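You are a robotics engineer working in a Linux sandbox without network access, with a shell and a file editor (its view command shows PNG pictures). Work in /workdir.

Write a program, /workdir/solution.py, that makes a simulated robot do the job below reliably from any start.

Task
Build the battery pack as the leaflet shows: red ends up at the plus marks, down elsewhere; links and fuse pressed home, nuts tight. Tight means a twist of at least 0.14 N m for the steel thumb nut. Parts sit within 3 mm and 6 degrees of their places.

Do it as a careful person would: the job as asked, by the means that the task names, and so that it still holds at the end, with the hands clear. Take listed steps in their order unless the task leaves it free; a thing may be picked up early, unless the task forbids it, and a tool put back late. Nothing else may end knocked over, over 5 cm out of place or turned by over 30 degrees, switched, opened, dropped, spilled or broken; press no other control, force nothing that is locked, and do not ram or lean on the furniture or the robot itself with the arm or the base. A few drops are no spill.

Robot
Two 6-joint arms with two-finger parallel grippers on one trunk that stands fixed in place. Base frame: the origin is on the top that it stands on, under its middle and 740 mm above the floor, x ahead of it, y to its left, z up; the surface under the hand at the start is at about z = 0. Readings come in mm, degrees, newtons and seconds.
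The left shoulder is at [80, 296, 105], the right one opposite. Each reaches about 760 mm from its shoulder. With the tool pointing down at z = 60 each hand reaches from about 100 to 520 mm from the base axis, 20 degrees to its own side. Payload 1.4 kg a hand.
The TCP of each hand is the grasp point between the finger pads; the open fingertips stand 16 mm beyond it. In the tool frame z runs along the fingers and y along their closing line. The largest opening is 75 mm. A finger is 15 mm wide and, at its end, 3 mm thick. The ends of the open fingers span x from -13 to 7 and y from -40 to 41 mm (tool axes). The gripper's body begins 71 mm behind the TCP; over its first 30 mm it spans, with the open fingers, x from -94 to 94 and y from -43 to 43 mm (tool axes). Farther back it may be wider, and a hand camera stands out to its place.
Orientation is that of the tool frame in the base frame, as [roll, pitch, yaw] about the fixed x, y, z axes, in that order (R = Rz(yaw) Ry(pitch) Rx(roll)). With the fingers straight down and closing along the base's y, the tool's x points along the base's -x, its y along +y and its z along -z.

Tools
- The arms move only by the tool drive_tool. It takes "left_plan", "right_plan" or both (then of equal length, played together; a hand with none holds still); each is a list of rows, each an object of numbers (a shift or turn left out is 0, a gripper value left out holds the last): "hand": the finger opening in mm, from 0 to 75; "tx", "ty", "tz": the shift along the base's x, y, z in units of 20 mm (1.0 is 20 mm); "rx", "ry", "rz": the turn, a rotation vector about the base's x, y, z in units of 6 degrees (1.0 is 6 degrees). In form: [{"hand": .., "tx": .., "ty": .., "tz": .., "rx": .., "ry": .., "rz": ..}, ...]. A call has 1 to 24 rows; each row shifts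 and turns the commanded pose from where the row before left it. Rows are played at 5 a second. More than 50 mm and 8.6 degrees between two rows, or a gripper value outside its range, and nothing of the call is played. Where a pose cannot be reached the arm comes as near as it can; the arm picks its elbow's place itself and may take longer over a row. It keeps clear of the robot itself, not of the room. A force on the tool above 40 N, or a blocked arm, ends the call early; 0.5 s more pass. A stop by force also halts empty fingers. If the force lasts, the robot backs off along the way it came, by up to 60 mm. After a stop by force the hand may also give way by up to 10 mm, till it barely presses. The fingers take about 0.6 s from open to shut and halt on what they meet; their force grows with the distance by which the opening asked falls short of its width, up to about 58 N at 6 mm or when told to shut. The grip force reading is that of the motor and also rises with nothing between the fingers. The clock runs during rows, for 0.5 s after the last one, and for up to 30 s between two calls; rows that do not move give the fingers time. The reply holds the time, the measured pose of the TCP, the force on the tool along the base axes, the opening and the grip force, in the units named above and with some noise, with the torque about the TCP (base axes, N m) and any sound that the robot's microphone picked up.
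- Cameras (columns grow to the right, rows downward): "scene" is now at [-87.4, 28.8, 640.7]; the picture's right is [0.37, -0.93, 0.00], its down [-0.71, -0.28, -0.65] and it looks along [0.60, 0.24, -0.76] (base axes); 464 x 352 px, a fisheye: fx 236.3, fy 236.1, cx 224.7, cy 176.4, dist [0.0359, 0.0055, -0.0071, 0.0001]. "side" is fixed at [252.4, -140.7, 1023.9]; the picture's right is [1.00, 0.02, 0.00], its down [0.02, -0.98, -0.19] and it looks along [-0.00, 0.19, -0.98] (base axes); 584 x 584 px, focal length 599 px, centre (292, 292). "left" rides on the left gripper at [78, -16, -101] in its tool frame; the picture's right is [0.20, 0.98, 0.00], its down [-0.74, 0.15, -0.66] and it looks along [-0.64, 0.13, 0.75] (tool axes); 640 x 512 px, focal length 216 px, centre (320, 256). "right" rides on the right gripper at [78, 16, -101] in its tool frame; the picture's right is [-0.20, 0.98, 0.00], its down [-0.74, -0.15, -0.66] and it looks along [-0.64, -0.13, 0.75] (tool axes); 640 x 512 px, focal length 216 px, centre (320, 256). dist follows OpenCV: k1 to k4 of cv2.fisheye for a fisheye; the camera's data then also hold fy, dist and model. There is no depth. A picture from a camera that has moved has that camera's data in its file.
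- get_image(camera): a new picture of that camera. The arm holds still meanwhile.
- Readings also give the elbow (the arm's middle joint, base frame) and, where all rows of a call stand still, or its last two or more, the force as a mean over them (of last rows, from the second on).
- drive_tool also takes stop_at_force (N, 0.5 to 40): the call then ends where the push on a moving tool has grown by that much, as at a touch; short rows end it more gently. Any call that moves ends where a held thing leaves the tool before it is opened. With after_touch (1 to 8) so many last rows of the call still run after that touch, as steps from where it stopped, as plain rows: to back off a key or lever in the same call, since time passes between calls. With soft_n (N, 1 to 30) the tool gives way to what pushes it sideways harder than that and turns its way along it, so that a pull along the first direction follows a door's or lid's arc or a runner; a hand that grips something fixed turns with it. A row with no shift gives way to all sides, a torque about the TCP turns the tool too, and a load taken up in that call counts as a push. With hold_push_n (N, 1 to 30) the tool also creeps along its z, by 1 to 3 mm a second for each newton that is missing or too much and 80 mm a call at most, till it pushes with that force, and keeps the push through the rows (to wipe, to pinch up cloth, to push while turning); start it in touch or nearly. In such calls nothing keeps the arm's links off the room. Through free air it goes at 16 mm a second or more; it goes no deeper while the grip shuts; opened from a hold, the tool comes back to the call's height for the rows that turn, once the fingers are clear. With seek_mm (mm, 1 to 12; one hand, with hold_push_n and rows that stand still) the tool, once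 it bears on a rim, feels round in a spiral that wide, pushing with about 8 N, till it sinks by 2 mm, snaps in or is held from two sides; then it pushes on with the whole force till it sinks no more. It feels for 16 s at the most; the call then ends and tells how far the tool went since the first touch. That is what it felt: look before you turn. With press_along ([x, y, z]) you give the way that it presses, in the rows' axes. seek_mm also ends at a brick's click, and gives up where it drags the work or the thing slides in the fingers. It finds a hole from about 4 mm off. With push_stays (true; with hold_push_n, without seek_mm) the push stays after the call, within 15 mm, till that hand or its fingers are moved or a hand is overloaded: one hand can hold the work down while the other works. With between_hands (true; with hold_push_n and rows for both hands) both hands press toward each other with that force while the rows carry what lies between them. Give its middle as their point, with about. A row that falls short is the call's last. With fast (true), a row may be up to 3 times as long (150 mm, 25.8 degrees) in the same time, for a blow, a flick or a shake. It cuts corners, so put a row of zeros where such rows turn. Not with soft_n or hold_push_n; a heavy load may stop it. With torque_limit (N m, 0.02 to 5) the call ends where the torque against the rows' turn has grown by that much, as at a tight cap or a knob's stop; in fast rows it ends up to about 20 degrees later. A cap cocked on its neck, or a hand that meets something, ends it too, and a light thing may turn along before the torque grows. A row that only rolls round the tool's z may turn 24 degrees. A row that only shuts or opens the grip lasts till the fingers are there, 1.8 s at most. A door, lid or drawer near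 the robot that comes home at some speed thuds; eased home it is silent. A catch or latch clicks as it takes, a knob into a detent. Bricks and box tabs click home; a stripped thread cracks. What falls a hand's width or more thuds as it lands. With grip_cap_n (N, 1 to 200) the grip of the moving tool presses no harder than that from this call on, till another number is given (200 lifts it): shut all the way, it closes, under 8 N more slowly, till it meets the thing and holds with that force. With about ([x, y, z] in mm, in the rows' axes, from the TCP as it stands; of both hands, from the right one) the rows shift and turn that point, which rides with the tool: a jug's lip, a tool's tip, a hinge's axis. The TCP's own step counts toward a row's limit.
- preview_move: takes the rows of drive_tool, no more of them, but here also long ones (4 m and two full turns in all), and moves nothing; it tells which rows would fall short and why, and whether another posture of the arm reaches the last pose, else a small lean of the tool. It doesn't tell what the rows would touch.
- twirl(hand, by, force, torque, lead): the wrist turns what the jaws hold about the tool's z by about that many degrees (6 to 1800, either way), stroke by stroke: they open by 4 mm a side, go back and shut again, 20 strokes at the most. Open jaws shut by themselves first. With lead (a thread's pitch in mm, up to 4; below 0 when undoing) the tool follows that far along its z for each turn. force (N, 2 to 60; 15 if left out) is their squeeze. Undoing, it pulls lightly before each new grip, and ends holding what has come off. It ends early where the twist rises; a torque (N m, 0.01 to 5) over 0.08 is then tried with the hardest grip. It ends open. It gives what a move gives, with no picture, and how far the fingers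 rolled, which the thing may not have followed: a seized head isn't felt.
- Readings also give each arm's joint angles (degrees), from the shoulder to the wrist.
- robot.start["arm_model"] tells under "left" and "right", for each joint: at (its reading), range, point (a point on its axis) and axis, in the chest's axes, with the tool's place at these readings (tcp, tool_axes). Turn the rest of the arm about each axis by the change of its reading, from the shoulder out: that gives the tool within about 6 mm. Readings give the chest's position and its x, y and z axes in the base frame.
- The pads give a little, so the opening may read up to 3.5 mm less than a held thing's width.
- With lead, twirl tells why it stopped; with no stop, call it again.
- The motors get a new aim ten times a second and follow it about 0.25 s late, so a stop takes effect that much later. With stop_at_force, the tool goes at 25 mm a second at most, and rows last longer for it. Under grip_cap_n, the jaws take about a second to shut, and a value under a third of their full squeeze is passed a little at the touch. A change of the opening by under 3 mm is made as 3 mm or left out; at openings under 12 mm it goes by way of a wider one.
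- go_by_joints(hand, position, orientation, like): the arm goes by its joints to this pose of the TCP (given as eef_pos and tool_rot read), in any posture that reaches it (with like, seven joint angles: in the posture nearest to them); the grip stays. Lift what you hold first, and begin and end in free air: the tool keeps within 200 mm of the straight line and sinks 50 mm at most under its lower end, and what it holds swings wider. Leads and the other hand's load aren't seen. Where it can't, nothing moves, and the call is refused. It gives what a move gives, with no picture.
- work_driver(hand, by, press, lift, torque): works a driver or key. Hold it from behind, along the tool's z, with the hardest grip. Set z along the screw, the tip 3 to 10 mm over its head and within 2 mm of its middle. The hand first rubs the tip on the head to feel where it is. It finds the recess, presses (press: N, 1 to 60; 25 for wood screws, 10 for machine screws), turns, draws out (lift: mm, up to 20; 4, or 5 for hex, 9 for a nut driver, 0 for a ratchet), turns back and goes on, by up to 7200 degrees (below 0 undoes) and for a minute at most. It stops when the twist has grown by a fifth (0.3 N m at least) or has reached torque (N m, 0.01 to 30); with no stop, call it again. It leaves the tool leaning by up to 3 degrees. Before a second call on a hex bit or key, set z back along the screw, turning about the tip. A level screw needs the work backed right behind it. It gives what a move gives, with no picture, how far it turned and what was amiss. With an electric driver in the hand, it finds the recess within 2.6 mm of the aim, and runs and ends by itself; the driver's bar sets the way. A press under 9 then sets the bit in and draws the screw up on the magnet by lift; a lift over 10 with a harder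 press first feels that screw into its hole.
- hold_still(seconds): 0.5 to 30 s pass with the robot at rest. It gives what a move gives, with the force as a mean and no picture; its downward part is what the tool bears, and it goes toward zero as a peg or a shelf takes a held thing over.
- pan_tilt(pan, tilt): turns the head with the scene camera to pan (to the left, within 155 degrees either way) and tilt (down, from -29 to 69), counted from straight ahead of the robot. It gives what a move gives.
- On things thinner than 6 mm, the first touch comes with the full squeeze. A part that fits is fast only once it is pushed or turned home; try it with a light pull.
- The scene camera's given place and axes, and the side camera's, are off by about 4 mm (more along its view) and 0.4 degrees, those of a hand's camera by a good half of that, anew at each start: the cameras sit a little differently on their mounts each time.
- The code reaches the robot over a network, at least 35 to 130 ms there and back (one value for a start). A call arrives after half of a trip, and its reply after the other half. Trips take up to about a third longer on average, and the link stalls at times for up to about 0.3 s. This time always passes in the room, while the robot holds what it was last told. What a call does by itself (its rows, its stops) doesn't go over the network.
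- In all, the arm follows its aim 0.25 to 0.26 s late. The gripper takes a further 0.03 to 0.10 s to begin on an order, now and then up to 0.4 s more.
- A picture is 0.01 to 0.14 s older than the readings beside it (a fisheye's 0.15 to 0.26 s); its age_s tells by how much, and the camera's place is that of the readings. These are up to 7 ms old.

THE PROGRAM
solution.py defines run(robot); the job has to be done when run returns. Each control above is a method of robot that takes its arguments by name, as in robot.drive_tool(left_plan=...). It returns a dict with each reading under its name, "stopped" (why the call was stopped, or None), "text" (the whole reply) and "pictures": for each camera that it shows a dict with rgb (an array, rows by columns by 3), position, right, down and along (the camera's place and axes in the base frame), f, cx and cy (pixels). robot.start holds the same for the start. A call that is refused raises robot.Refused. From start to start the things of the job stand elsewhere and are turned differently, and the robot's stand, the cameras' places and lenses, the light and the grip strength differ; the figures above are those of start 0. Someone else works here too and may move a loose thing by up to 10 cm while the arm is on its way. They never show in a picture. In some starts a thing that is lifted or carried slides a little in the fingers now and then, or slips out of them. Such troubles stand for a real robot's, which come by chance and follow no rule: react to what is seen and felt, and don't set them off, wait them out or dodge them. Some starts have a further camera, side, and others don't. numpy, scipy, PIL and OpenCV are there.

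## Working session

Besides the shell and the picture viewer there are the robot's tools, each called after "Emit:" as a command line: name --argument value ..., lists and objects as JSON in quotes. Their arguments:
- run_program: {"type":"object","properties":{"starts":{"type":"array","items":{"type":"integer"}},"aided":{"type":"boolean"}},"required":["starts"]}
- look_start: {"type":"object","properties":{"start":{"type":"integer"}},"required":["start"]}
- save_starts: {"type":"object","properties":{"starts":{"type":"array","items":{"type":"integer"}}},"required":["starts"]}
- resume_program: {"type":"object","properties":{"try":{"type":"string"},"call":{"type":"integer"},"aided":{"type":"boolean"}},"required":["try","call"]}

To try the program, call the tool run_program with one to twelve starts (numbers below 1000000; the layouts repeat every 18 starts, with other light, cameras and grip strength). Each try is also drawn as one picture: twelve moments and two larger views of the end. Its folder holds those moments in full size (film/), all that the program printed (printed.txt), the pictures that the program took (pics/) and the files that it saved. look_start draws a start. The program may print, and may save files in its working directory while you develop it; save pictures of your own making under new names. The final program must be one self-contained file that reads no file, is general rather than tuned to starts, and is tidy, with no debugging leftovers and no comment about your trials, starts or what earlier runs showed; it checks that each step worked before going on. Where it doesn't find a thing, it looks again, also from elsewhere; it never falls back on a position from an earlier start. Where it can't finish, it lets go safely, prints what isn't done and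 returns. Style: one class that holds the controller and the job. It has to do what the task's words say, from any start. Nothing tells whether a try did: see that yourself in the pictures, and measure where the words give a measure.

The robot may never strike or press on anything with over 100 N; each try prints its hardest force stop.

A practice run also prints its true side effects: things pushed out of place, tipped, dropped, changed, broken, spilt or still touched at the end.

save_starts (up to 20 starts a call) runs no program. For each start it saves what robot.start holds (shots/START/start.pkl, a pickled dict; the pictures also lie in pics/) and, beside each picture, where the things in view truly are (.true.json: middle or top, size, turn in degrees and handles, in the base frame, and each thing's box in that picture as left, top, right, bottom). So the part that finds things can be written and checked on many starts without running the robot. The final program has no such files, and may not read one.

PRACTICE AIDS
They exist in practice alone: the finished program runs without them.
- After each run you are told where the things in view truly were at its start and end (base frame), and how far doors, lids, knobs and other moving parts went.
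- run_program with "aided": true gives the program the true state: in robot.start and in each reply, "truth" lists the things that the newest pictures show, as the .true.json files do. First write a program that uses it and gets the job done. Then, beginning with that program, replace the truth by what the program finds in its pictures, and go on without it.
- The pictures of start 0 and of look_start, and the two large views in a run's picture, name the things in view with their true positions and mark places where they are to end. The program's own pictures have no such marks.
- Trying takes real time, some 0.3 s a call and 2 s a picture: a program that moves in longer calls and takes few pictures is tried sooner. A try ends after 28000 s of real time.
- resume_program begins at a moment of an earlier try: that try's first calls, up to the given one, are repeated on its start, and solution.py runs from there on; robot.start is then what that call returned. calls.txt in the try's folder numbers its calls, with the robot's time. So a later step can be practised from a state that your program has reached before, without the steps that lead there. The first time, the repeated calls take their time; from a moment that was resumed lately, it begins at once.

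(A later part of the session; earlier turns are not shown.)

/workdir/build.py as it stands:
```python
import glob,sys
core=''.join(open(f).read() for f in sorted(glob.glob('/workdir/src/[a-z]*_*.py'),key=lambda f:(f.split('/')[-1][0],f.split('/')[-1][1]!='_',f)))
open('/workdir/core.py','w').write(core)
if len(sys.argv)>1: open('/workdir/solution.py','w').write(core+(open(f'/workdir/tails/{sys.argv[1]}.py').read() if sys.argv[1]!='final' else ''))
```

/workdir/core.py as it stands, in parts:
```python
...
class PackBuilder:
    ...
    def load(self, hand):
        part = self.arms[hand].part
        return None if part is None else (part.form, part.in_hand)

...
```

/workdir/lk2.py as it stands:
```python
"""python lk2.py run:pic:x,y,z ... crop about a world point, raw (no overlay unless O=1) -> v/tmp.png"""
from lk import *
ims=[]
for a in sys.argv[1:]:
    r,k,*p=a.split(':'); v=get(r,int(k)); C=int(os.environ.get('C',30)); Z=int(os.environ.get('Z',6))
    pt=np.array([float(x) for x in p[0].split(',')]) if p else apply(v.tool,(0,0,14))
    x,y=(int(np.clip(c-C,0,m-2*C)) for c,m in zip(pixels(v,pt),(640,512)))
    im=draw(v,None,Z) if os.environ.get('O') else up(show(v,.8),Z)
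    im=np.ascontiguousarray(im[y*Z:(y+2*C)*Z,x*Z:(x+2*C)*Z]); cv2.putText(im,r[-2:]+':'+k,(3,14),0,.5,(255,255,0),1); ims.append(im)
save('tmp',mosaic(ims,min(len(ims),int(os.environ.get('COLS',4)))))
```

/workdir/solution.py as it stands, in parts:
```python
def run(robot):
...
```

```bash
cd /workdir && python build.py final && cat src/d_grips.py src/e3_plan.py
```

```text
# ---------------------------------------------------------------- ways to hold parts and to put them down

# Each hold: the axis along which the fingers close, the middle and half size of the zone that they
# pinch, and how much it is disliked.
HOLDS = {"cell": [((0, 1, 0), (0, 0, z), (3, 9, 9.5), cost) for z, cost in ((10, 0), (32, 0.2), (53, 0))],
         "holder": [((1, 0, 0), (0, 0, 4), (30, 8, 4), 0)],
         "link": [((1, 0, 0), (0, 0, 5), (23.8, 6, 4.7), 0), ((0, 1, 0), (0, 0, 5), (6, 6.4, 4.7), 0)]
         + [((0, 0, side), (17, 0, 5), (6, 6, 5), 0.6) for side in (-1, 1)],
         "spacer": [((0, 1, 0), (0, 0, 9), (2.5, 5.5, 5), 0)],
         "board": [((1, 0, 0), (0, 0, 8), (12.6, 8, 5), 0), ((0, 1, 0), (0, 0, 8), (8, 14.6, 5), 1),
                   ((1, 0, 0), (0, FUSE_Y, 6), (4, 8, 3.6), 4), ((1, 0, 0), (6.1, 46.1, 6.3), (7.6, 4.5, 4), 5)],
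         "nut": [((0, 1, 0), (0, 0, 9.5), (3, 9.5, 4.5), 0)],
         "fuse": [((1, 0, 0), (0, 0, 6), (9.3, 2.7, 5), 0), ((0, 1, 0), (0, 0, 7.5), (6, 2.7, 3.6), 0),
                  ((1, 0, 0), (0, 0, -1), (9.3, 2.7, 5), 0.5)]
         + [((0, 0, side), (0, 0, 2), (5, 2.2, 9.2), 1) for side in (-1, 1)]}
GRIP_ANGLES = [angle for angle in range(0, 360, 5) if angle % 10 == 0 or 30 < angle % 90 < 60]
LOWEST_TIP = {"board": 4.0, "spacer": 3.5, "nut": 4.0, "link": 2.5, "fuse": 4.0}
# How a kind may be put down, and by how many degrees it may still lean when it is let go.
RELAY_RESTS = {"cell": [(SIDEWAYS, 0), (UPRIGHT, 0)], "link": [(SIDEWAYS, 20)], "fuse": [(SIDEWAYS, 0)],
               "nut": [(UPRIGHT, 20), (SIDEWAYS, 20)], "spacer": [(UPRIGHT, 20)]}
PASSED, LATCHED, FASTENED = ("cell", "link", "fuse"), ("link", "fuse"), ("link", "nut", "fuse")
PAD = np.array([(x, 0, z) for z in np.arange(-9.5, TIP) for x in np.arange(5.5, finger_back(z), -1)])
PAD_MIDDLE = np.array([0.0, 0.0, 6.0])
IN_PADS = np.array([1, 0, 1, 0, 1, 0])
MOST_OFF = np.array([(-7, -2, -6, -14, -5, -22), (9, 2, 1, 14, 5, 22)])
PICK_GAP, RELEASE_GAP, HOVER, DROP, SHOVE = 9.0, 6.0, 32.0, 2.0, 50.0
RELAY_COST, PASSING_COST = 3.5, 2.0


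@functools.lru_cache(maxsize=None)
def symmetries(kind):
    step = 15 if SHAPES[kind].round.all() else 360 if kind == "board" else 180
    turns = [spin(z=angle) for angle in range(0, 360, step)]
    return np.array(turns + [shift(z=14) @ UPSIDE_DOWN @ each for each in turns if kind == "spacer"])


def make_grip(kind, hold, usual, number, off=np.zeros(6)):
    """A grip that departs by a twist from a usual pose of the tool in the part's frame, or None if it is none.

    The hand comes at the pose "approach"; its closing pads square the part up, which gives "tool".
    """
    closing, middle, half, cost = hold
    width, area = 2 * abs(np.dot(closing, half)), np.prod(2 * np.array(half)[np.abs(closing) < 1])
    pivot = pose(middle, usual[:3, :3])
    tool = pivot @ untwist(off * IN_PADS) @ inverse(pivot) @ usual
    approach = pivot @ untwist(off * (1 - IN_PADS)) @ inverse(pivot) @ tool
    pads = [apply(frame, PAD + (0, side * width / 2, 0)) for frame, side in ((tool, 0), (approach, -1), (approach, 1))]
    share = (np.abs(np.subtract(pads, middle)) <= half)[..., np.abs(closing) < 1].all(2).sum(1).min() / area
    if share < (0.18 if off.any() else 0.3):
        return None
    for frame, gap in ((tool, RELEASE_GAP), (approach, PICK_GAP - 2)):
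        jaws, sizes = gripper_balls("left", round(width + gap))
        if (distance_to(SHAPES[kind], apply(frame, jaws)) < sizes).any():
            return None
    cost += 0.5 / share + np.hypot(off[3], off[5]) / 10
    return SimpleNamespace(tool=tool, approach=approach, width=width, cost=cost,
                           hold=hold, usual=usual, number=number, off=off)


@functools.lru_cache(maxsize=None)
def grips(kind):
    """The usual ways to grip a kind, numbered."""
    form, found = SHAPES[kind], []
    balls, radii = gripper_balls("left", 0)
    tips = balls[:, 2] > -25
    for hold, angle in itertools.product(HOLDS[kind], GRIP_ANGLES):
        closing, middle = hold[:2]
        across = np.abs(closing) < 1
        for side in (1, -1) if kind == "board" else (1,):
            way = turn(np.multiply(closing, angle)) @ (-UP if across[2] else np.eye(3)[1])
            rotation = axes(way, np.cross(np.multiply(closing, side), way))
            at = middle - rotation @ PAD_MIDDLE
            for down in np.vstack([np.eye(3)[across], -np.eye(3)[across]]):
                floor = -LOWEST_TIP.get(kind, 1.3) if down[2] < 0 else (form.points @ down).max() - 1.3
                if down @ way > 0.45:
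                    at = at - down * max(0, ((at + balls[tips] @ rotation.T) @ down + radii[tips]).max() - floor)
            found += filter(None, [make_grip(kind, hold, pose(at, rotation), len(found))])
    return found


def jostled(kind, ways, count, scale, random):
    """Up to so many grips that sit a little otherwise than these."""
    ways = ways * (count // len(ways) + 1)
    steps = scale * (MOST_OFF[1] - MOST_OFF[0]) * random.uniform(-0.5, 0.5, (len(ways), 6))
    return list(filter(None, [make_grip(kind, way.hold, way.usual, way.number, np.clip(way.off + step, *MOST_OFF))
                              for way, step in zip(ways, steps)]))


def present_grip(part):
    """The way in which a hand holds this part, as a list of one grip."""
    return [SimpleNamespace(approach=inverse(part.in_hand), width=part.grip.width, cost=0.0, number=0)]


def holds(width, grip):
    """Whether shut fingers that read this opening have a part between them in this grip."""
    return max(1.5, grip.width - 4.5) < width < grip.width + 2


def approach_gaps(tools, width, other_width):
    """Clearance of a gripper that comes to these poses along its fingers from a shut one at the origin."""
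    gaps, other = np.full(len(tools), 6.0), [(gripper_shape(round(other_width)), np.eye(4))]
    for opening, back in ((PICK_GAP, 0), (0, 0), (PICK_GAP, 12), (PICK_GAP, 30)):
        centres, radii = gripper_balls("left", round(width + opening))
        live = gaps > 0
        centres = apply(tools[live], centres - back * UP)
        gaps[live] = np.minimum(gaps[live], clearance(centres, radii + 4 * (radii > 12), other, 6.0))
    return gaps


def passing_costs(giving, takings, taking_width):
    """What it costs to pass a part from one grip to tools at these poses in its frame; infinite where they collide."""
    tools, gaps = inverse(giving.tool) @ takings, np.zeros(len(takings))
    facing = tools[:, 2, 2] < 0.5
    gaps[facing] = approach_gaps(tools[facing], taking_width, giving.width)
    gaps[gaps > 0] = np.minimum(gaps[gaps > 0], approach_gaps(inverse(tools[gaps > 0]), giving.width, taking_width))
    return np.where(gaps > 0.5, PASSING_COST + 3 / (np.abs(gaps) + 0.5), np.inf)


@functools.lru_cache(maxsize=None)
def costs_to_pass(kind, number):
    """What it costs at least, from each grip of a kind, to pass the part to the grip of this number."""
    taking, turns = grips(kind)[number], symmetries(kind)
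    takings = turns[::len(turns) // 8 or 1] @ taking.tool
    return np.array([passing_costs(giving, takings, taking.width).min() for giving in grips(kind)])


def squared_up(kind, frame):
    """A round part's pose, rolled about its own axis so that its x axis is level."""
    if not SHAPES[kind].round.all():
        return frame
    return pose(frame[:3, 3], axes(frame[:3, 2], np.cross(UP, frame[:3, 2]) if abs(frame[2, 2]) < 0.99 else (1, 0, 0)))


def lower_end(form, frame):
    """The middle of the side of a shape that faces down at this pose, in the shape's frame."""
    return middle_of(form) - frame[2, :3] * (form.most - form.least) / 2


@functools.lru_cache(maxsize=None)
def relay_poses(kind):
    """Poses in which a part may be put down in order to grip it anew.

    A part that is let go leaning falls into the pose that "falls" names.
    """
    form, plate, frames, falls = SHAPES[kind], FIXTURE[0], [], []
    fixed = [(other, np.eye(4)) for other in [base_shape(PLUS_LAYOUT)] + FIXTURE[1:] + FITTINGS]
    spots = grid((165, 12), (330, 23), 0) - (75, 0, 0)
    for rest, lean in RELAY_RESTS.get(kind, [(UPRIGHT, 0)]):
        for heading in range(0, 360, 20):
            flat, leaning = (spin(z=heading) @ spin(x=angle) @ rest @ pose(-middle_of(form)) for angle in (0, lean))
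            flat, leaning = (moved(frame, (0, 0, -apply(frame, form.points)[:, 2].min())) for frame in (flat, leaning))
            if heading == 0 or not (form.round.all() and rest is UPRIGHT):
                points = spots[:, None] + apply(flat, form.points[::len(form.points) // 40])
                off = (np.abs(points - middle_of(plate)) - (plate.most - plate.least) / 2)[..., :2].max(2)
                lifts = np.where(off.max(1) < -10, PLATE_TOP, 0)[:, None] * UP
                free = clearance(points + lifts[:, None], np.zeros(points.shape[1]), fixed) > 12
                places = (spots + lifts)[free & ((off.max(1) < -10) | (off.min(1) > 14))]
                indices = list(range(len(frames), len(frames) + len(places)))
                frames, falls = frames + [moved(flat, at) for at in places], falls + indices
            if lean:
                frames, falls = frames + [moved(leaning, at) for at in places], falls + indices
    return SimpleNamespace(frames=np.array(frames), falls=np.array(falls))


def floor_gap(tools):
    """How far the corners of the gripper's body and its camera stay above the plate and the mat."""
    gaps = []
    for *centre, radius in ((-90, -42, -57, 6.5), (-90, 42, -57, 6.5), (86, -27, -112, 23), (86, 27, -112, 23)):
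        points = (tools @ [*centre, 1])[:, :3]
        gaps.append(np.minimum(points[:, 2], distance_to(FIXTURE[0], points)) - radius)
    return np.min(gaps, axis=0)

    # ------------------------------------------------------------ planning how to take and place a part

    def room(self, hand, tools):
        """How far the joints are from their limits at many tool poses, worked out batch by batch."""
        flat = tools.reshape(-1, 4, 4)
        batches = np.array_split(flat, len(flat) // 10000 + 1)
        rooms = [joint_room(joints_for(hand, self.world @ batch)) for batch in batches]
        return np.concatenate(rooms).reshape(tools.shape[:-2])

    def stances(self, kind, frames, ways, most_lean=62, most_skew=38):
        """Where either tool would be, within its reach, to hold a part at these poses in these ways."""
        found = []
        for turned in symmetries(kind)[:, None] @ np.array([way.approach for way in ways]):
            rises = frames[:, 2, :3] @ turned[:, :3, 1:3]
            way, place = np.nonzero((rises[..., 1] < -np.cos(np.radians(most_lean)))
                                    & (np.abs(rises[..., 0]) < np.sin(np.radians(most_skew))))
            tools = frames[place] @ turned[way]
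            room, gap = np.array([self.room(hand, tools) for hand in HANDS]), floor_gap(tools)
            hand, k = np.nonzero((room > 0) & (gap > 2))
            found.append((place[k], hand, way[k], tools[k], 4 / (room[hand, k] + 3) + 3 / gap[k]))
        place, hand, way, tools, cost = (np.concatenate(column) for column in zip(*found))
        lean, skew = np.degrees(np.arccos(np.clip(-tools[:, 2, 2], -1, 1))), np.degrees(np.arcsin(tools[:, 2, 1]))
        cost += np.array([each.cost / 2 for each in ways])[way] + 0.6 * (lean / 45) ** 2 + (skew / 18) ** 2
        for barred in self.barred:
            near = np.linalg.norm(tools[:, :3, 3] - barred[:3, 3], axis=1) < 60
            cost[near] += 1.5 * np.exp(-(((tools[near] - barred)[:, :3] * (3, 3, 3, 0.05)) ** 2).sum((1, 2)))
        hold = hand * len(grips(kind)) + np.array([each.number for each in ways])[way]
        return SimpleNamespace(place=place, hand=hand, way=way, tool=tools, hold=hold, leeway=0 * cost, cost=cost)

    def tightness(self, stances, some, ways, gap, rise, part):
        """What it costs that the ways straight down to some stances are tight; infinite where they are blocked."""
        floors = [(TABLE, np.eye(4)), (FIXTURE[0], np.eye(4))]
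        bodies = [body for body in self.obstacles(part) if body[0] is not TABLE and body[0] is not FIXTURE[0]]
        costs, widths = np.full(len(some), np.inf), np.array([way.width for way in ways])[stances.way[some]]
        for side, width in set(zip(stances.hand[some], widths)):
            group = np.flatnonzero((stances.hand[some] == side) & (widths == width))
            hand, tools = HANDS[side], stances.tool[some[group]]
            q = np.array([self.postures(hand, moved(tools, height * UP)) for height in (0, rise / 4, rise / 2, rise)])
            room = joint_room(q, width + gap).min(0)
            least = np.where(room > 2, 6.0, room - 9)
            for level, opening in ((0, gap), (0, 0), (1, gap), (2, gap), (3, gap)):
                live = np.flatnonzero(least > 0.5)
                if len(live):
                    centres, radii = self.balls(hand, q[level, live], width + opening)
                    radii = radii + 3 * (radii > 12)
                    floor = clearance(centres, radii, floors if level == 0 else [], 1.0)
                    around = clearance(centres, radii, bodies, 6.0)
                    least[live] = np.min([least[live], around, floor + 9 * (floor > 0.3)], axis=0)
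            good, stances.leeway[some[group]] = least > 0.5, least
            line = apply(tools[good], np.linspace((14, 0, -4), self.arms[hand].mount[:3, 3], 14))
            blind = clearance(line, np.full(14, 3.0), bodies, 1.0) < 0 if good.any() else 0
            costs[group[good]] = 1.5 / (least[good] + 0.5) + 3 / room[good] + 1.0 * blind
        return costs

    def open_stances(self, part, frames, ways, gap, rise, most_lean=62):
        found = self.stances(part.kind, frames, ways, most_lean)
        found.cost += self.tightness(found, np.arange(len(found.cost)), ways, gap, rise, part)
        return found

    def awkward_grips(self, part):
        """Grips for a part in a tight spot: the usual ones are jostled, and those with the most leeway live on."""
        ways = grips(part.kind)
        for scale in (1, 1, 0.5, 0.3):
            tries = ways + jostled(part.kind, ways, 400 if part.form.round.all() else 1500, scale, self.random)
            found = self.open_stances(part, squared_up(part.kind, part.frame)[None], tries, PICK_GAP, HOVER)
            ranked = [tries[k] for k in dict.fromkeys(found.way[np.argsort(np.minimum(found.cost, 50 - found.leeway))])]
            ways = [way for k, way in enumerate(ranked)
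                    if sum(each.number == way.number for each in ranked[:k]) < 5][:30] or ways
        return ways

    def fitting_stances(self, part, frames, ways):
        """Open stances at goals. A hard push bends the wrist least at a small lean; a nut needs room to be turned."""
        fitting = FITS[part.kind]
        found = self.open_stances(part, frames, ways, RELEASE_GAP, fitting.rise, fitting.lean)
        found.cost += (fitting.pushes[0] / 21 * (found.tool[:, 2, 0] + 0.15) / 0.35) ** 2
        for side, hand in enumerate(HANDS * (part.kind == "nut")):
            own = found.hand == side
            rolled = found.tool[own, None] @ [spin(z=roll) for roll in range(-120, 61, 30)]
            room = joint_room(self.postures(hand, rolled))
            found.cost[own] += (4 / (np.maximum(room, 0) + 2)).sum(1)
        return found

    def relay_stances(self, kind):
        if kind not in self.relays:
            self.relays[kind] = self.stances(kind, relay_poses(kind).frames, grips(kind), most_skew=7)
        return SimpleNamespace(**{**vars(self.relays[kind]), "cost": self.relays[kind].cost.copy()})

    def meeting(self, part, takers):
        """The move that best passes the part in a hand to the other, which takes one of these (cost, grip); or None."""
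        giver, taker = part.hand, OTHER[part.hand]
        giving, options = SimpleNamespace(tool=inverse(part.in_hand), width=part.grip.width), []
        for cost, way in takers:
            takings = symmetries(part.kind) @ way.tool
            options += zip(cost + passing_costs(giving, takings, way.width), itertools.repeat(way), takings)
        options = sorted((option for option in options if np.isfinite(option[0])), key=lambda option: option[0])[:60]
        if not options:
            return None
        count = 360000 // max(len(options), 5)
        tools, bodies = np.tile(np.eye(4), (count, 1, 1)), self.obstacles()
        tools[:, :3, :3] = Rotation.from_quat(self.random.normal(size=(count, 4))).as_matrix()
        tools[:, :3, 3] = self.random.uniform((-170, -230, 110), (70, 230, 240), (count, 3))
        tools = tools[joint_room(self.postures(giver, tools)) > 8]
        others = tools[:, None] @ part.in_hand @ [taking for _, _, taking in options]
        place, option = np.nonzero(self.room(taker, others) > 10)
        pairs, at = {giver: tools[place], taker: others[place, option]}, tools[place, :3, 3]
        cost = at[:, 2] / 150 + 30 / (distance_to(self.base, at * (1, 1, 0)) + 30)
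        cost += np.array([each[0] for each in options])[option]
        for hand, poses in pairs.items():
            local = apply(inverse(poses @ self.arms[hand].mount), grid((110, 4), (250, 7), 0))
            shown = (np.abs(local[..., :2]) < local[..., 2:] * (1.3, 1.0)).all(2).mean(1)
            cost += 2 * (1 - shown) ** 2 + 15 / np.maximum(joint_room(self.postures(hand, poses)), 1)
            cost[joint_room(self.postures(hand, poses @ shift(z=-HOVER)), OPEN) < 5] = np.inf
        for k in np.argsort(cost)[:min(150, np.isfinite(cost).sum())]:
            sets = [self.balls(hand, self.postures(hand, poses[k] @ [np.eye(4), shift(z=-HOVER)]), OPEN)
                    for hand, poses in pairs.items()]
            bulks = [(centres[:, radii > 12], radii[radii > 12]) for centres, radii in sets]
            apart_gaps = [ball_gaps(*own, centres[0], radii) for own, (centres, radii) in (bulks, bulks[::-1])]
            if np.min(apart_gaps) > 10 and min(clearance(*balls, bodies).min() for balls in sets) > 15:
                total, way, taking = options[option[k]]
                return SimpleNamespace(act=self.hand_over, part=part, hand=giver, tool=pairs[giver][k], grip=way,
                                       taking=taking, cost=total)
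        return None

    def plan(self, parts, goals):
        """The next move on the cheapest way of one of these parts to one of the goals, or None.

        Where no one grip leads to a goal, a part is passed to the other hand at last, and before
        that put down and gripped anew, twice at most.
        """
        held, kind = parts[0] if parts[0].hand else None, parts[0].kind
        if held and held.misjudged:
            return self.shedding(held)
        ways, frames = grips(kind), np.array([goal.frame for goal in goals])
        ends = self.fitting_stances(parts[0], frames, ways)
        direct = least_by(ends.hold, ends.cost, 2 * len(ways)).reshape(2, -1)
        last, takers = direct.copy(), {hand: [] for hand in HANDS}
        for side, hand in enumerate(HANDS * (kind in PASSED)):
            for number in np.argsort(direct[side])[:min(8, np.isfinite(direct[side]).sum())]:
                takers[hand].append((direct[side, number], ways[number]))
                last[1 - side] = np.minimum(last[1 - side], direct[side, number] + costs_to_pass(kind, number))
        if held is None:
            return next(filter(None, self.first_moves(parts, last.ravel())), None)
        own, moves = present_grip(held), []
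        ends = self.fitting_stances(held, frames, own)
        for k in np.flatnonzero((ends.hand == HANDS.index(held.hand)) & np.isfinite(ends.cost)):
            moves.append(SimpleNamespace(act=self.fit_in, part=held, hand=held.hand, tool=ends.tool[k],
                                         goal=goals[ends.place[k]], cost=ends.cost[k] - held.regrips))
        if min((move.cost for move in moves), default=np.inf) > direct.min() + PASSING_COST:
            moves += [self.meeting(held, takers[OTHER[held.hand]]), self.plan_relays(parts, own, last.ravel())]
        return min(filter(None, moves), key=lambda move: move.cost, default=None) or self.shedding(held)

    def first_moves(self, parts, last):
        """Moves to begin with, or None each: a pick by a usual grip, picks by awkward ones, pushes out of tight spots.

        A part at whose spot several tries have failed is mostly pushed rather than gripped awkwardly.
        """
        yield self.plan_relays(parts, grips(parts[0].kind), last)
        sure = [part for part in parts if part.rechecked]
        yield from (self.shoving(part) for part in sure if part.doubtful and self.random.random() < 0.7)
        yield from (self.plan_relays([part], self.awkward_grips(part), last) for part in parts)
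        yield from (self.shoving(part) for part in sure)

    def ways_out(self, part):
        """Level directions in which a part is free to slide, first those to open spots far from the arms' feet."""
        points, options = apply(part.frame, part.form.points[::4]), []
        walls = [(form, frame) for form, frame in self.obstacles(part)
                 if apply(frame, [form.least, form.most])[:, 2].max() > max(0, points[:, 2].min()) + 3]
        feet = apply(inverse(self.world), list(ARM_FOOT.values())) - points.mean(0)
        for way in [turn(heading * UP)[:, 0] for heading in range(0, 360, 10)]:
            gaps = clearance(points + np.linspace(0, SHOVE, 9)[:, None, None] * way, np.zeros(len(points)), walls)
            before, after = (min(150, np.hypot(*(feet - length * way).T[:2]).min()) for length in (0, SHOVE))
            if gaps.min() > min(gaps[0], 4) - 1.5 and after > before - 1:
                options.append((gaps[-1] + after / 2 + self.random.uniform(0, 4), way))
        return [way for _, way in sorted(options, key=lambda option: -option[0])]

    def shoving(self, part):
        """The move that pushes a part out of its spot with the shut fingertips, or None."""
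        points, middle = apply(part.frame, part.form.points), apply(part.frame, middle_of(part.form))
        middle[2] = max(0, points[:, 2].min()) + 2.8
        leaning = np.array([spin(z=yaw) @ spin(y=lean) @ spin(x=skew) @ shift(z=-TIP)
                            for yaw in range(0, 360, 10) for lean in (175, 185, 195) for skew in (-20, -10, 0, 10, 20)])
        for way, aside, hand in itertools.product(self.ways_out(part)[:12], (0, 2.5, -2.5, 5, -5), HANDS):
            tools = moved(leaning, middle + (((points - middle) @ way).min() - 11) * way + aside * np.cross(UP, way))
            path = [length * way + height * UP for height in (0, HOVER) for length in np.linspace(0, SHOVE, 6)]
            for k, step in enumerate(path):
                tools = tools[joint_room(self.postures(hand, moved(tools, step))) > 4]
                if len(tools):
                    q, itself = self.postures(hand, moved(tools, step)), [(part.form, part.frame)] * (k == 0)
                    tools = tools[(self.gaps(hand, q, 0, self.landmarks() + self.scenery() + itself) > 1)
                                  & (self.gaps(hand, q, 0, self.resting(part)) > 4)]
                if not len(tools):
                    break
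            else:
                tool = tools[np.argmax(np.abs(way @ tools[:, :3, :2]).max(1) - tools[:, 2, 2])]
                return SimpleNamespace(act=self.shove, part=part, hand=hand, tool=tool, way=way, cost=np.inf)
        return None

    def shedding(self, part):
        """The move that leaves the part in a hand on a free spot of the mat just as it hangs there, or None."""
        frames, reach = [], np.linalg.norm(part.form.most - part.form.least) / 2
        spots = grid((60, 7), (300, 21), 0) - (210, 0, -4)
        bodies = self.landmarks() + self.scenery()[1:] + self.resting()
        spots = spots[clearance(spots[:, None], np.array([reach]), bodies) > 0]
        for heading in (-60, 0, 60):
            frame = spin(z=heading) @ spin(y=175) @ part.in_hand
            height = DROP + max(TIP, -apply(frame, part.form.points)[:, 2].min())
            frames += [moved(frame, (x, y, height)) for x, y, _ in spots]
        found = self.open_stances(part, np.reshape(frames, (-1, 4, 4)), present_grip(part), PICK_GAP, HOVER)
        found.cost[found.hand != HANDS.index(part.hand)] = np.inf
        if not np.isfinite(found.cost).any():
            return None
        tool = found.tool[found.cost.argmin()]
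        return SimpleNamespace(act=self.put_down, part=part, hand=part.hand, tool=tool, rest=None, cost=np.inf)

    def plan_relays(self, parts, own, last):
        """The cheapest pick of one of these parts or, for a part in a hand, the cheapest place to put it down.

        last is what it costs to bring the part to its goal from each hold without putting it down.
        """
        held, kind = parts[0] if parts[0].hand else None, parts[0].kind
        spots, relays = relay_poses(kind), self.relay_stances(kind)
        tables, tested = [(relays, grips(kind))], np.zeros(len(spots.falls), bool)
        if held:
            starts = [self.stances(kind, moved(spots.frames, DROP * UP), own, most_skew=7)]
            starts[0].cost[starts[0].hand != HANDS.index(held.hand)] = np.inf
            tables.append((starts[0], own))
        else:
            starts = [self.open_stances(part, squared_up(kind, part.frame)[None], own, PICK_GAP, HOVER)
                      for part in parts]
        tolls = RELAY_COST + (spots.falls != np.arange(len(tested)))
        for _ in range(200):
            # onward[n] is the cost from each hold to a goal by n relays; leaving[n] that from each relay pose.
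            onward, leaving = [last], []
            for _ in range(2):
                lying = least_by(relays.place, relays.cost + onward[-1][relays.hold], len(tested))
                leaving.append(lying[spots.falls] + tolls)
                onward.append(least_by(relays.hold, relays.cost + leaving[-1][relays.place], len(last)))
            totals = [start.cost + (np.array(leaving)[:, start.place] if held else np.array(onward)[:, start.hold])
                      for start in starts]
            best = int(np.argmin([total.min(initial=np.inf) for total in totals]))
            if not np.isfinite(totals[best].min(initial=np.inf)):
                return None
            left, k = np.unravel_index(totals[best].argmin(), totals[best].shape)
            start, stops = starts[best], []
            hold = start.hold[k]
            for n in reversed(range(left + bool(held))):
                stop = start.place[k] if held and not stops else relays.place[
                    np.argmin(np.where(relays.hold == hold, relays.cost + leaving[n][relays.place], np.inf))]
                stops += [stop, spots.falls[stop]]
                from_there = np.where(relays.place == stops[-1], relays.cost + onward[n][relays.hold], np.inf)
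                hold = relays.hold[from_there.argmin()]
            if tested[stops].all():
                return SimpleNamespace(act=self.put_down if held else self.pick, part=parts[best],
                                       hand=HANDS[start.hand[k]], tool=start.tool[k], grip=own[start.way[k]],
                                       cost=totals[best].min(), rest=spots.frames[stops[1]] if held else None)
            self.test_relay(parts[best], next(stop for stop in stops if not tested[stop]), tables, tested)
        return None

    def test_relay(self, part, stop, tables, tested):
        """Adds to the stances at a relay pose what the things about it cost."""
        bodies = self.resting(part) + self.scenery()[1:]
        points = apply(relay_poses(part.kind).frames[stop], part.form.points[::5])
        free = clearance(points[None], np.zeros(len(points)), bodies)[0] > 14
        for stances, ways in tables:
            some = np.flatnonzero((stances.place == stop) & np.isfinite(stances.cost))
            stances.cost[some] += self.tightness(stances, some, ways, PICK_GAP, HOVER, part) - 0.4 if free else np.inf
        tested[stop] = True
```

```bash
cd /workdir && cat src/b2_things.py; python - <<'E'
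import json,glob
for n in range(18):
    for f in glob.glob('/workdir/shots/%d/pics/*.true.json'%n):
        J=json.load(open(f)); J=J if isinstance(J,list) else J.get('things',J)
        h=[t for t in J if 'cell holder' in t['name']]
        if h: print(n,h[0]['centre'],h[0]['yaw'],h[0]['tilt'],end=' | '); break
E
```

```text
# ---------------------------------------------------------------- the workplace and the parts

SEATS = [(x, y) for x in (18, -18) for y in (42, 14, -14, -42)]
ROWS, STUDS = (42, 14, -14, -42), (72, -72)
PLATE_TOP, BASE_TOP, SEAT_FLOOR, SHOULDER, STUD_TOP = 10.0, 27.0, 17.2, 74.0, 104.5
MARK_X, FUSE_Y = 34.5, -38.0
PLUS_LAYOUT = [(x > 0) == (y in (14, -42)) for x, y in SEATS]


def base_shape(plus):
    """The pack's base in its fixture, with a red or white mark beside each seat."""
    return shape(
        [box(42, 85, (PLATE_TOP, BASE_TOP), "black", 5)] + [spot(x, y, 9.4, BASE_TOP, "pit") for x, y in SEATS]
        + [spot(np.sign(x) * MARK_X, y, 5.4, BASE_TOP, "red" if red else "mark") for (x, y), red in zip(SEATS, plus)]
        + [box(sorted((s * 43.2, s * 50.6)), 50.6, (PLATE_TOP, 20), "rail", 1) for s in (-1, 1)]
        + [box(24.8, sorted((s * 86.1, s * 93.6)), (PLATE_TOP, 20), "rail", 1) for s in (-1, 1)], 3)


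FIXTURE = [
    shape([box((-129.6, 109.4), 269.5, (6.9, 9.9), "plate", 6),
           box((-129, 109), 269, (0, 7), "shade", edges=False)], 5),
    shape([box((-102.1, 82.1), (162.8, 247.2), (PLATE_TOP, 22), "black", 4)], 4),
    shape([box((-93, -71), (y - 7, y + 7), (PLATE_TOP, 18), "black", 1) for y in (-130, -168, -206, -244)]
          + [box((-2, 10), (-245, -219), (PLATE_TOP, 18), "black", 1)], 2.5)]
FITTINGS = [
    shape([solid for y in STUDS for solid in (rod(0, y, 5.2, (BASE_TOP, SHOULDER), "steel", False),
                                              rod(0, y, 2.5, (SHOULDER, STUD_TOP), "steel", False))]),
    shape([rod(x, y, 2, (PLATE_TOP, 16), "steel", False) for x in (24, -20) for y in (-136, -176)]),
    shape([box(x, (y - 2.8, y + 2.8), (PLATE_TOP, 17.9), "black", edges=False)
           for x in ((63.5, 96.5), (-116, -68)) for y in (-49.2, 49.2)])]
TABLE = shape([box((-400, 400), (-900, 595), (-30, 0), "mat", edges=False)])
ROOM = [shape([box((52, 420), (268, 600), (335, 520), "paper", edges=False)]),
        shape([box((390, 420), 900, (0, 900), "paper", edges=False)]),
        shape([box((-90, 60), (-565, -372), (0, 35), "yellow", edges=False)]),
        shape([box((-330, 400), (-900, -610), (0, 70), "green", edges=False)])]
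LEAFLET = shape([box((0, 6), 215, (0, 320), "paper", edges=False)])
STAND = shape([rod(0, 0, 52, (0, 30), "hand", False), rod(0, 0, 34, (30, 700), "hand", False)]
              + [box((24, 96), (y - 105, y + 105), (-1, 0.2), "hand", edges=False) for y in (-300, 300)]
              + [rod(60, y, 44, (0, 70), "hand", False) for y in (-300, 300)]
              + [rod(66, y, 58, (70, 145), "hand", False) for y in (-300, 300)])

SHAPES = {
    "cell": shape([rod(0, 0, 9, (0, 56), "cell"), rod(0, 0, 9, (56, 63.5), "red"),
                   rod(0, 0, 4, (63.5, 65), "steel", False), spot(0, 0, 7.4, -0.02, "steel")], 2),
    "holder": shape([box(29.9, 82, (0.2, 8), "white", 3)] + [spot(x, y, 9.5, 8, "shade") for x, y in SEATS]
                    + [spot(0, y, 2.9, 8, "shade") for y in STUDS]
                    + [patch(5.2, (y - 3.2, y + 3.2), 8, "shade") for y in ROWS], 2.5),
    "link": shape([box(23.6, 6.2, (0.3, 9.7), "orange", 0.5), box(4.8, 2.9, (-7.9, 0.4), "orange")], 1.5),
    "spacer": shape([rod(0, 0, 5.5, (0, 14), "black")], 1.2),
    "board": shape([box(20, 82, (0, 1.6), "green", 1), box(4, (FUSE_Y - 10, FUSE_Y + 10), (1.6, 9.6), "black"),
                    box((-1.5, 13.7), (41.6, 50.6), (1.6, 10.3), "yellow"),
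                    box(12.6, 14.6, (1.6, 13.6), "fins", edges=False)], 2),
    "nut": shape([rod(0, 0, 9.4, (5, 14), "steel"), rod(0, 0, 6, (0, 5), "steel"), spot(0, 0, 2.3, 14, "black")], 1.2),
    "fuse": shape([box(9.2, 2.7, (0, 11.1), "fuse"), box(2.3, 2.15, (-7.2, 0), "fuse"),
                   box(8.2, 0.5, (-7, 0), "steel", edges=False)], 1)}
# How a kind goes into its place: from what height it comes straight down, at what height above its place it
# meets the rim, how far below that it is surely inside, the pushes that seat it, and how far the tool may lean.
FITS = {"cell": SimpleNamespace(rise=72, entry=9.8, bite=1.8, pushes=(12, 20, 28), lean=36),
        "holder": SimpleNamespace(rise=40, entry=30.5, bite=1.8, pushes=(10, 18, 26), lean=36),
        "link": SimpleNamespace(rise=28, entry=7.5, bite=1.8, pushes=(21, 30, 30), lean=26),
        "spacer": SimpleNamespace(rise=32, entry=22.5, bite=1.8, pushes=(5, 12), lean=26),
        "board": SimpleNamespace(rise=24, entry=8.5, bite=1.8, pushes=(6, 12), lean=36),
        "nut": SimpleNamespace(rise=16, entry=6.9, bite=1.1, pushes=(5,), lean=16),
        "fuse": SimpleNamespace(rise=24, entry=7.2, bite=1.8, pushes=(21, 30, 30), lean=26)}
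PITCH, SNUG, TIGHT = 0.8, 0.15, 0.25
NEEDED = {"cell": 8, "holder": 1, "link": 4, "spacer": 2, "board": 1, "nut": 2, "fuse": 1}


# ---------------------------------------------------------------- the gripper

TIP, FINGER_FRONT, OPEN = 16.0, 7.0, 74.0


def finger_back(z):
    return np.interp(z, [-58, -50, -36, -18, -5, 8, 13, 16], [-94, -75, -52, -34, -22.5, -10.8, -7, -3])


def finger_thickness(z):
    return np.interp(z, [-55, -30, -12, 16], [22, 15, 7.6, 2.8])


@functools.lru_cache(maxsize=None)
def gripper_shape(width):
    """The gripper as a camera sees it, a little oversize."""
    solids = [box((-94, 8), 45, (-100, -64), "hand", edges=False), rod(-44, 0, 31, (-200, -100), "hand", False)]
    levels = [-64, -52, -40, -29, -19, -10, -3, 3, 8, 12, 16.5]
    for low, high in zip(levels, levels[1:]):
        for side in (-1, 1):
            span = sorted((side * (width / 2 + 0.2), side * (width / 2 + finger_thickness(low) + 0.5)))
            solids.append(box((finger_back(low), FINGER_FRONT + 0.5), span, (low, high), "hand", edges=False))
    return shape(solids)


@functools.lru_cache(maxsize=None)
def gripper_balls(hand, width):
    """Balls that fill the gripper and its camera: centres in the tool frame, and radii."""
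    balls, z = [], TIP - 1.6
    while z > -62:
        radius = finger_thickness(z) / 2
        back, front = finger_back(z) + 1.2 * radius, FINGER_FRONT - radius
        for x in np.linspace(back, front, int((front - back) / (1.7 * radius)) + 2):
            balls += [(x, side * (width / 2 + radius), z, radius + 0.04 * (TIP - 2 - z)) for side in (-1, 1)]
        z -= 1.6 * radius
    balls += [(x, y, -82, 23) for x in (-78, -54, -31, -8) for y in (-29, 0, 29)]
    balls += [(-44, 0, z, 36) for z in (-115, -145, -175)]
    balls += [(x, (x + 44) / 8 * MIRROR[hand], -120, 13) for x in (0, 20, 40, 60)]
    balls += [(-90, y, -57, 6.5) for y in np.linspace(-1, 1, 9) * max(42, width / 2 + 16)]
    balls += [(86, y * MIRROR[hand], -112, 20) for y in (5, 27)]
    balls = np.array(balls)
    return balls[:, :3], balls[:, 3]


ARM_RADII = np.array([42.0] * 6 + [50] + [40] * 5 + [44, 40, 38, 42, 38, 40, 38])


def arm_balls(centres, lines):
    """Centres of balls along the links of an arm; see ARM_RADII. The forearm and the wrist are cranked."""
    shoulder, elbow, knuckle, wrist = (centres[..., k, None, :] for k in (1, 2, 3, 4))
    shares, hinge = np.arange(6)[:, None] / 6, lines[..., 2, None, :]
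    crank, outward = np.cross(unit(knuckle - elbow), hinge), np.cross(unit(wrist - knuckle), hinge)
    forearm = elbow + shares * (knuckle - elbow) + np.array([0, 44, 38, 28, 18, 9])[:, None] * crank
    return np.concatenate([shoulder + shares * (elbow - shoulder), forearm, knuckle, (knuckle + wrist) / 2, wrist,
                           wrist + 56 * outward, wrist + 76 * outward, (knuckle + wrist) / 2 + 48 * outward,
                           knuckle + 22 * outward], -2)
0 [253.0, 40.0, 22.0] -90.0 0 | 1 [203.0, -10.0, 22.0] -90.0 0 | 2 [203.0, -60.0, 22.0] -90.0 0 | 3 [253.0, -160.0, 22.0] -90.0 0 | 4 [253.0, -10.0, 22.0] -90.0 0 | 5 [203.0, 90.0, 22.0] -90.0 0 | 6 [253.0, -60.0, 22.0] -90.0 0 | 7 [203.0, -110.0, 22.0] -90.0 0 | 8 [253.0, 140.0, 22.0] -90.0 0 | 9 [253.0, 40.0, 22.0] -90.0 0 | 10 [253.0, -60.0, 22.0] -90.0 0 | 11 [253.0, 140.0, 22.0] -90.0 0 | 12 [253.0, -60.0, 22.0] -90.0 0 | 13 [253.0, 40.0, 22.0] -90.0 0 | 14 [253.0, 140.0, 22.0] -90.0 0 | 15 [253.0, 40.0, 22.0] -90.0 0 | 16 [253.0, -60.0, 22.0] -90.0 0 | 17 [253.0, 40.0, 22.0] -90.0 0 | 
```

```bash
cd /workdir && for r in 035_start134 035_start132 035_start139; do grep -B1 "standing 1 right holder" runs/$r/out.txt | head -1 | cut -c1-100; done; python - <<'E'
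import subprocess,re,os
a=['035_start130:154:-92,-42,26','035_start130:155:-92,-42,26','035_start130:155:-92,-72,26','035_start130:162:-85,39,26','035_start130:163:-85,39,26','035_start130:163:-85,69,26']
print(subprocess.run(['python','lk2.py']+a,env=dict(os.environ,C='60',Z='4',COLS='3'),capture_output=True))
E
```

```text
  look 276 l sure 0.91/213 [0.5 0.2 0.5 -0.0 0.2 0.0] tcp [1.1 4.2 115.8]
  look 183 r sure 0.93/267 [0.5 -0.1 0.0 -0.0 -0.0 0.1] tcp [2.2 -0.1 120.1]
  look 174 l sure 0.87/282 [-0.4 -0.4 0.8 0.1 -0.1 0.1] tcp [-0.0 1.3 119.2]
CompletedProcess(args=['python', 'lk2.py', '035_start130:154:-92,-42,26', '035_start130:155:-92,-42,26', '035_start130:155:-92,-72,26', '035_start130:162:-85,39,26', '035_start130:163:-85,39,26', '035_start130:163:-85,69,26'], returncode=0, stdout=b'', stderr=b'')
```

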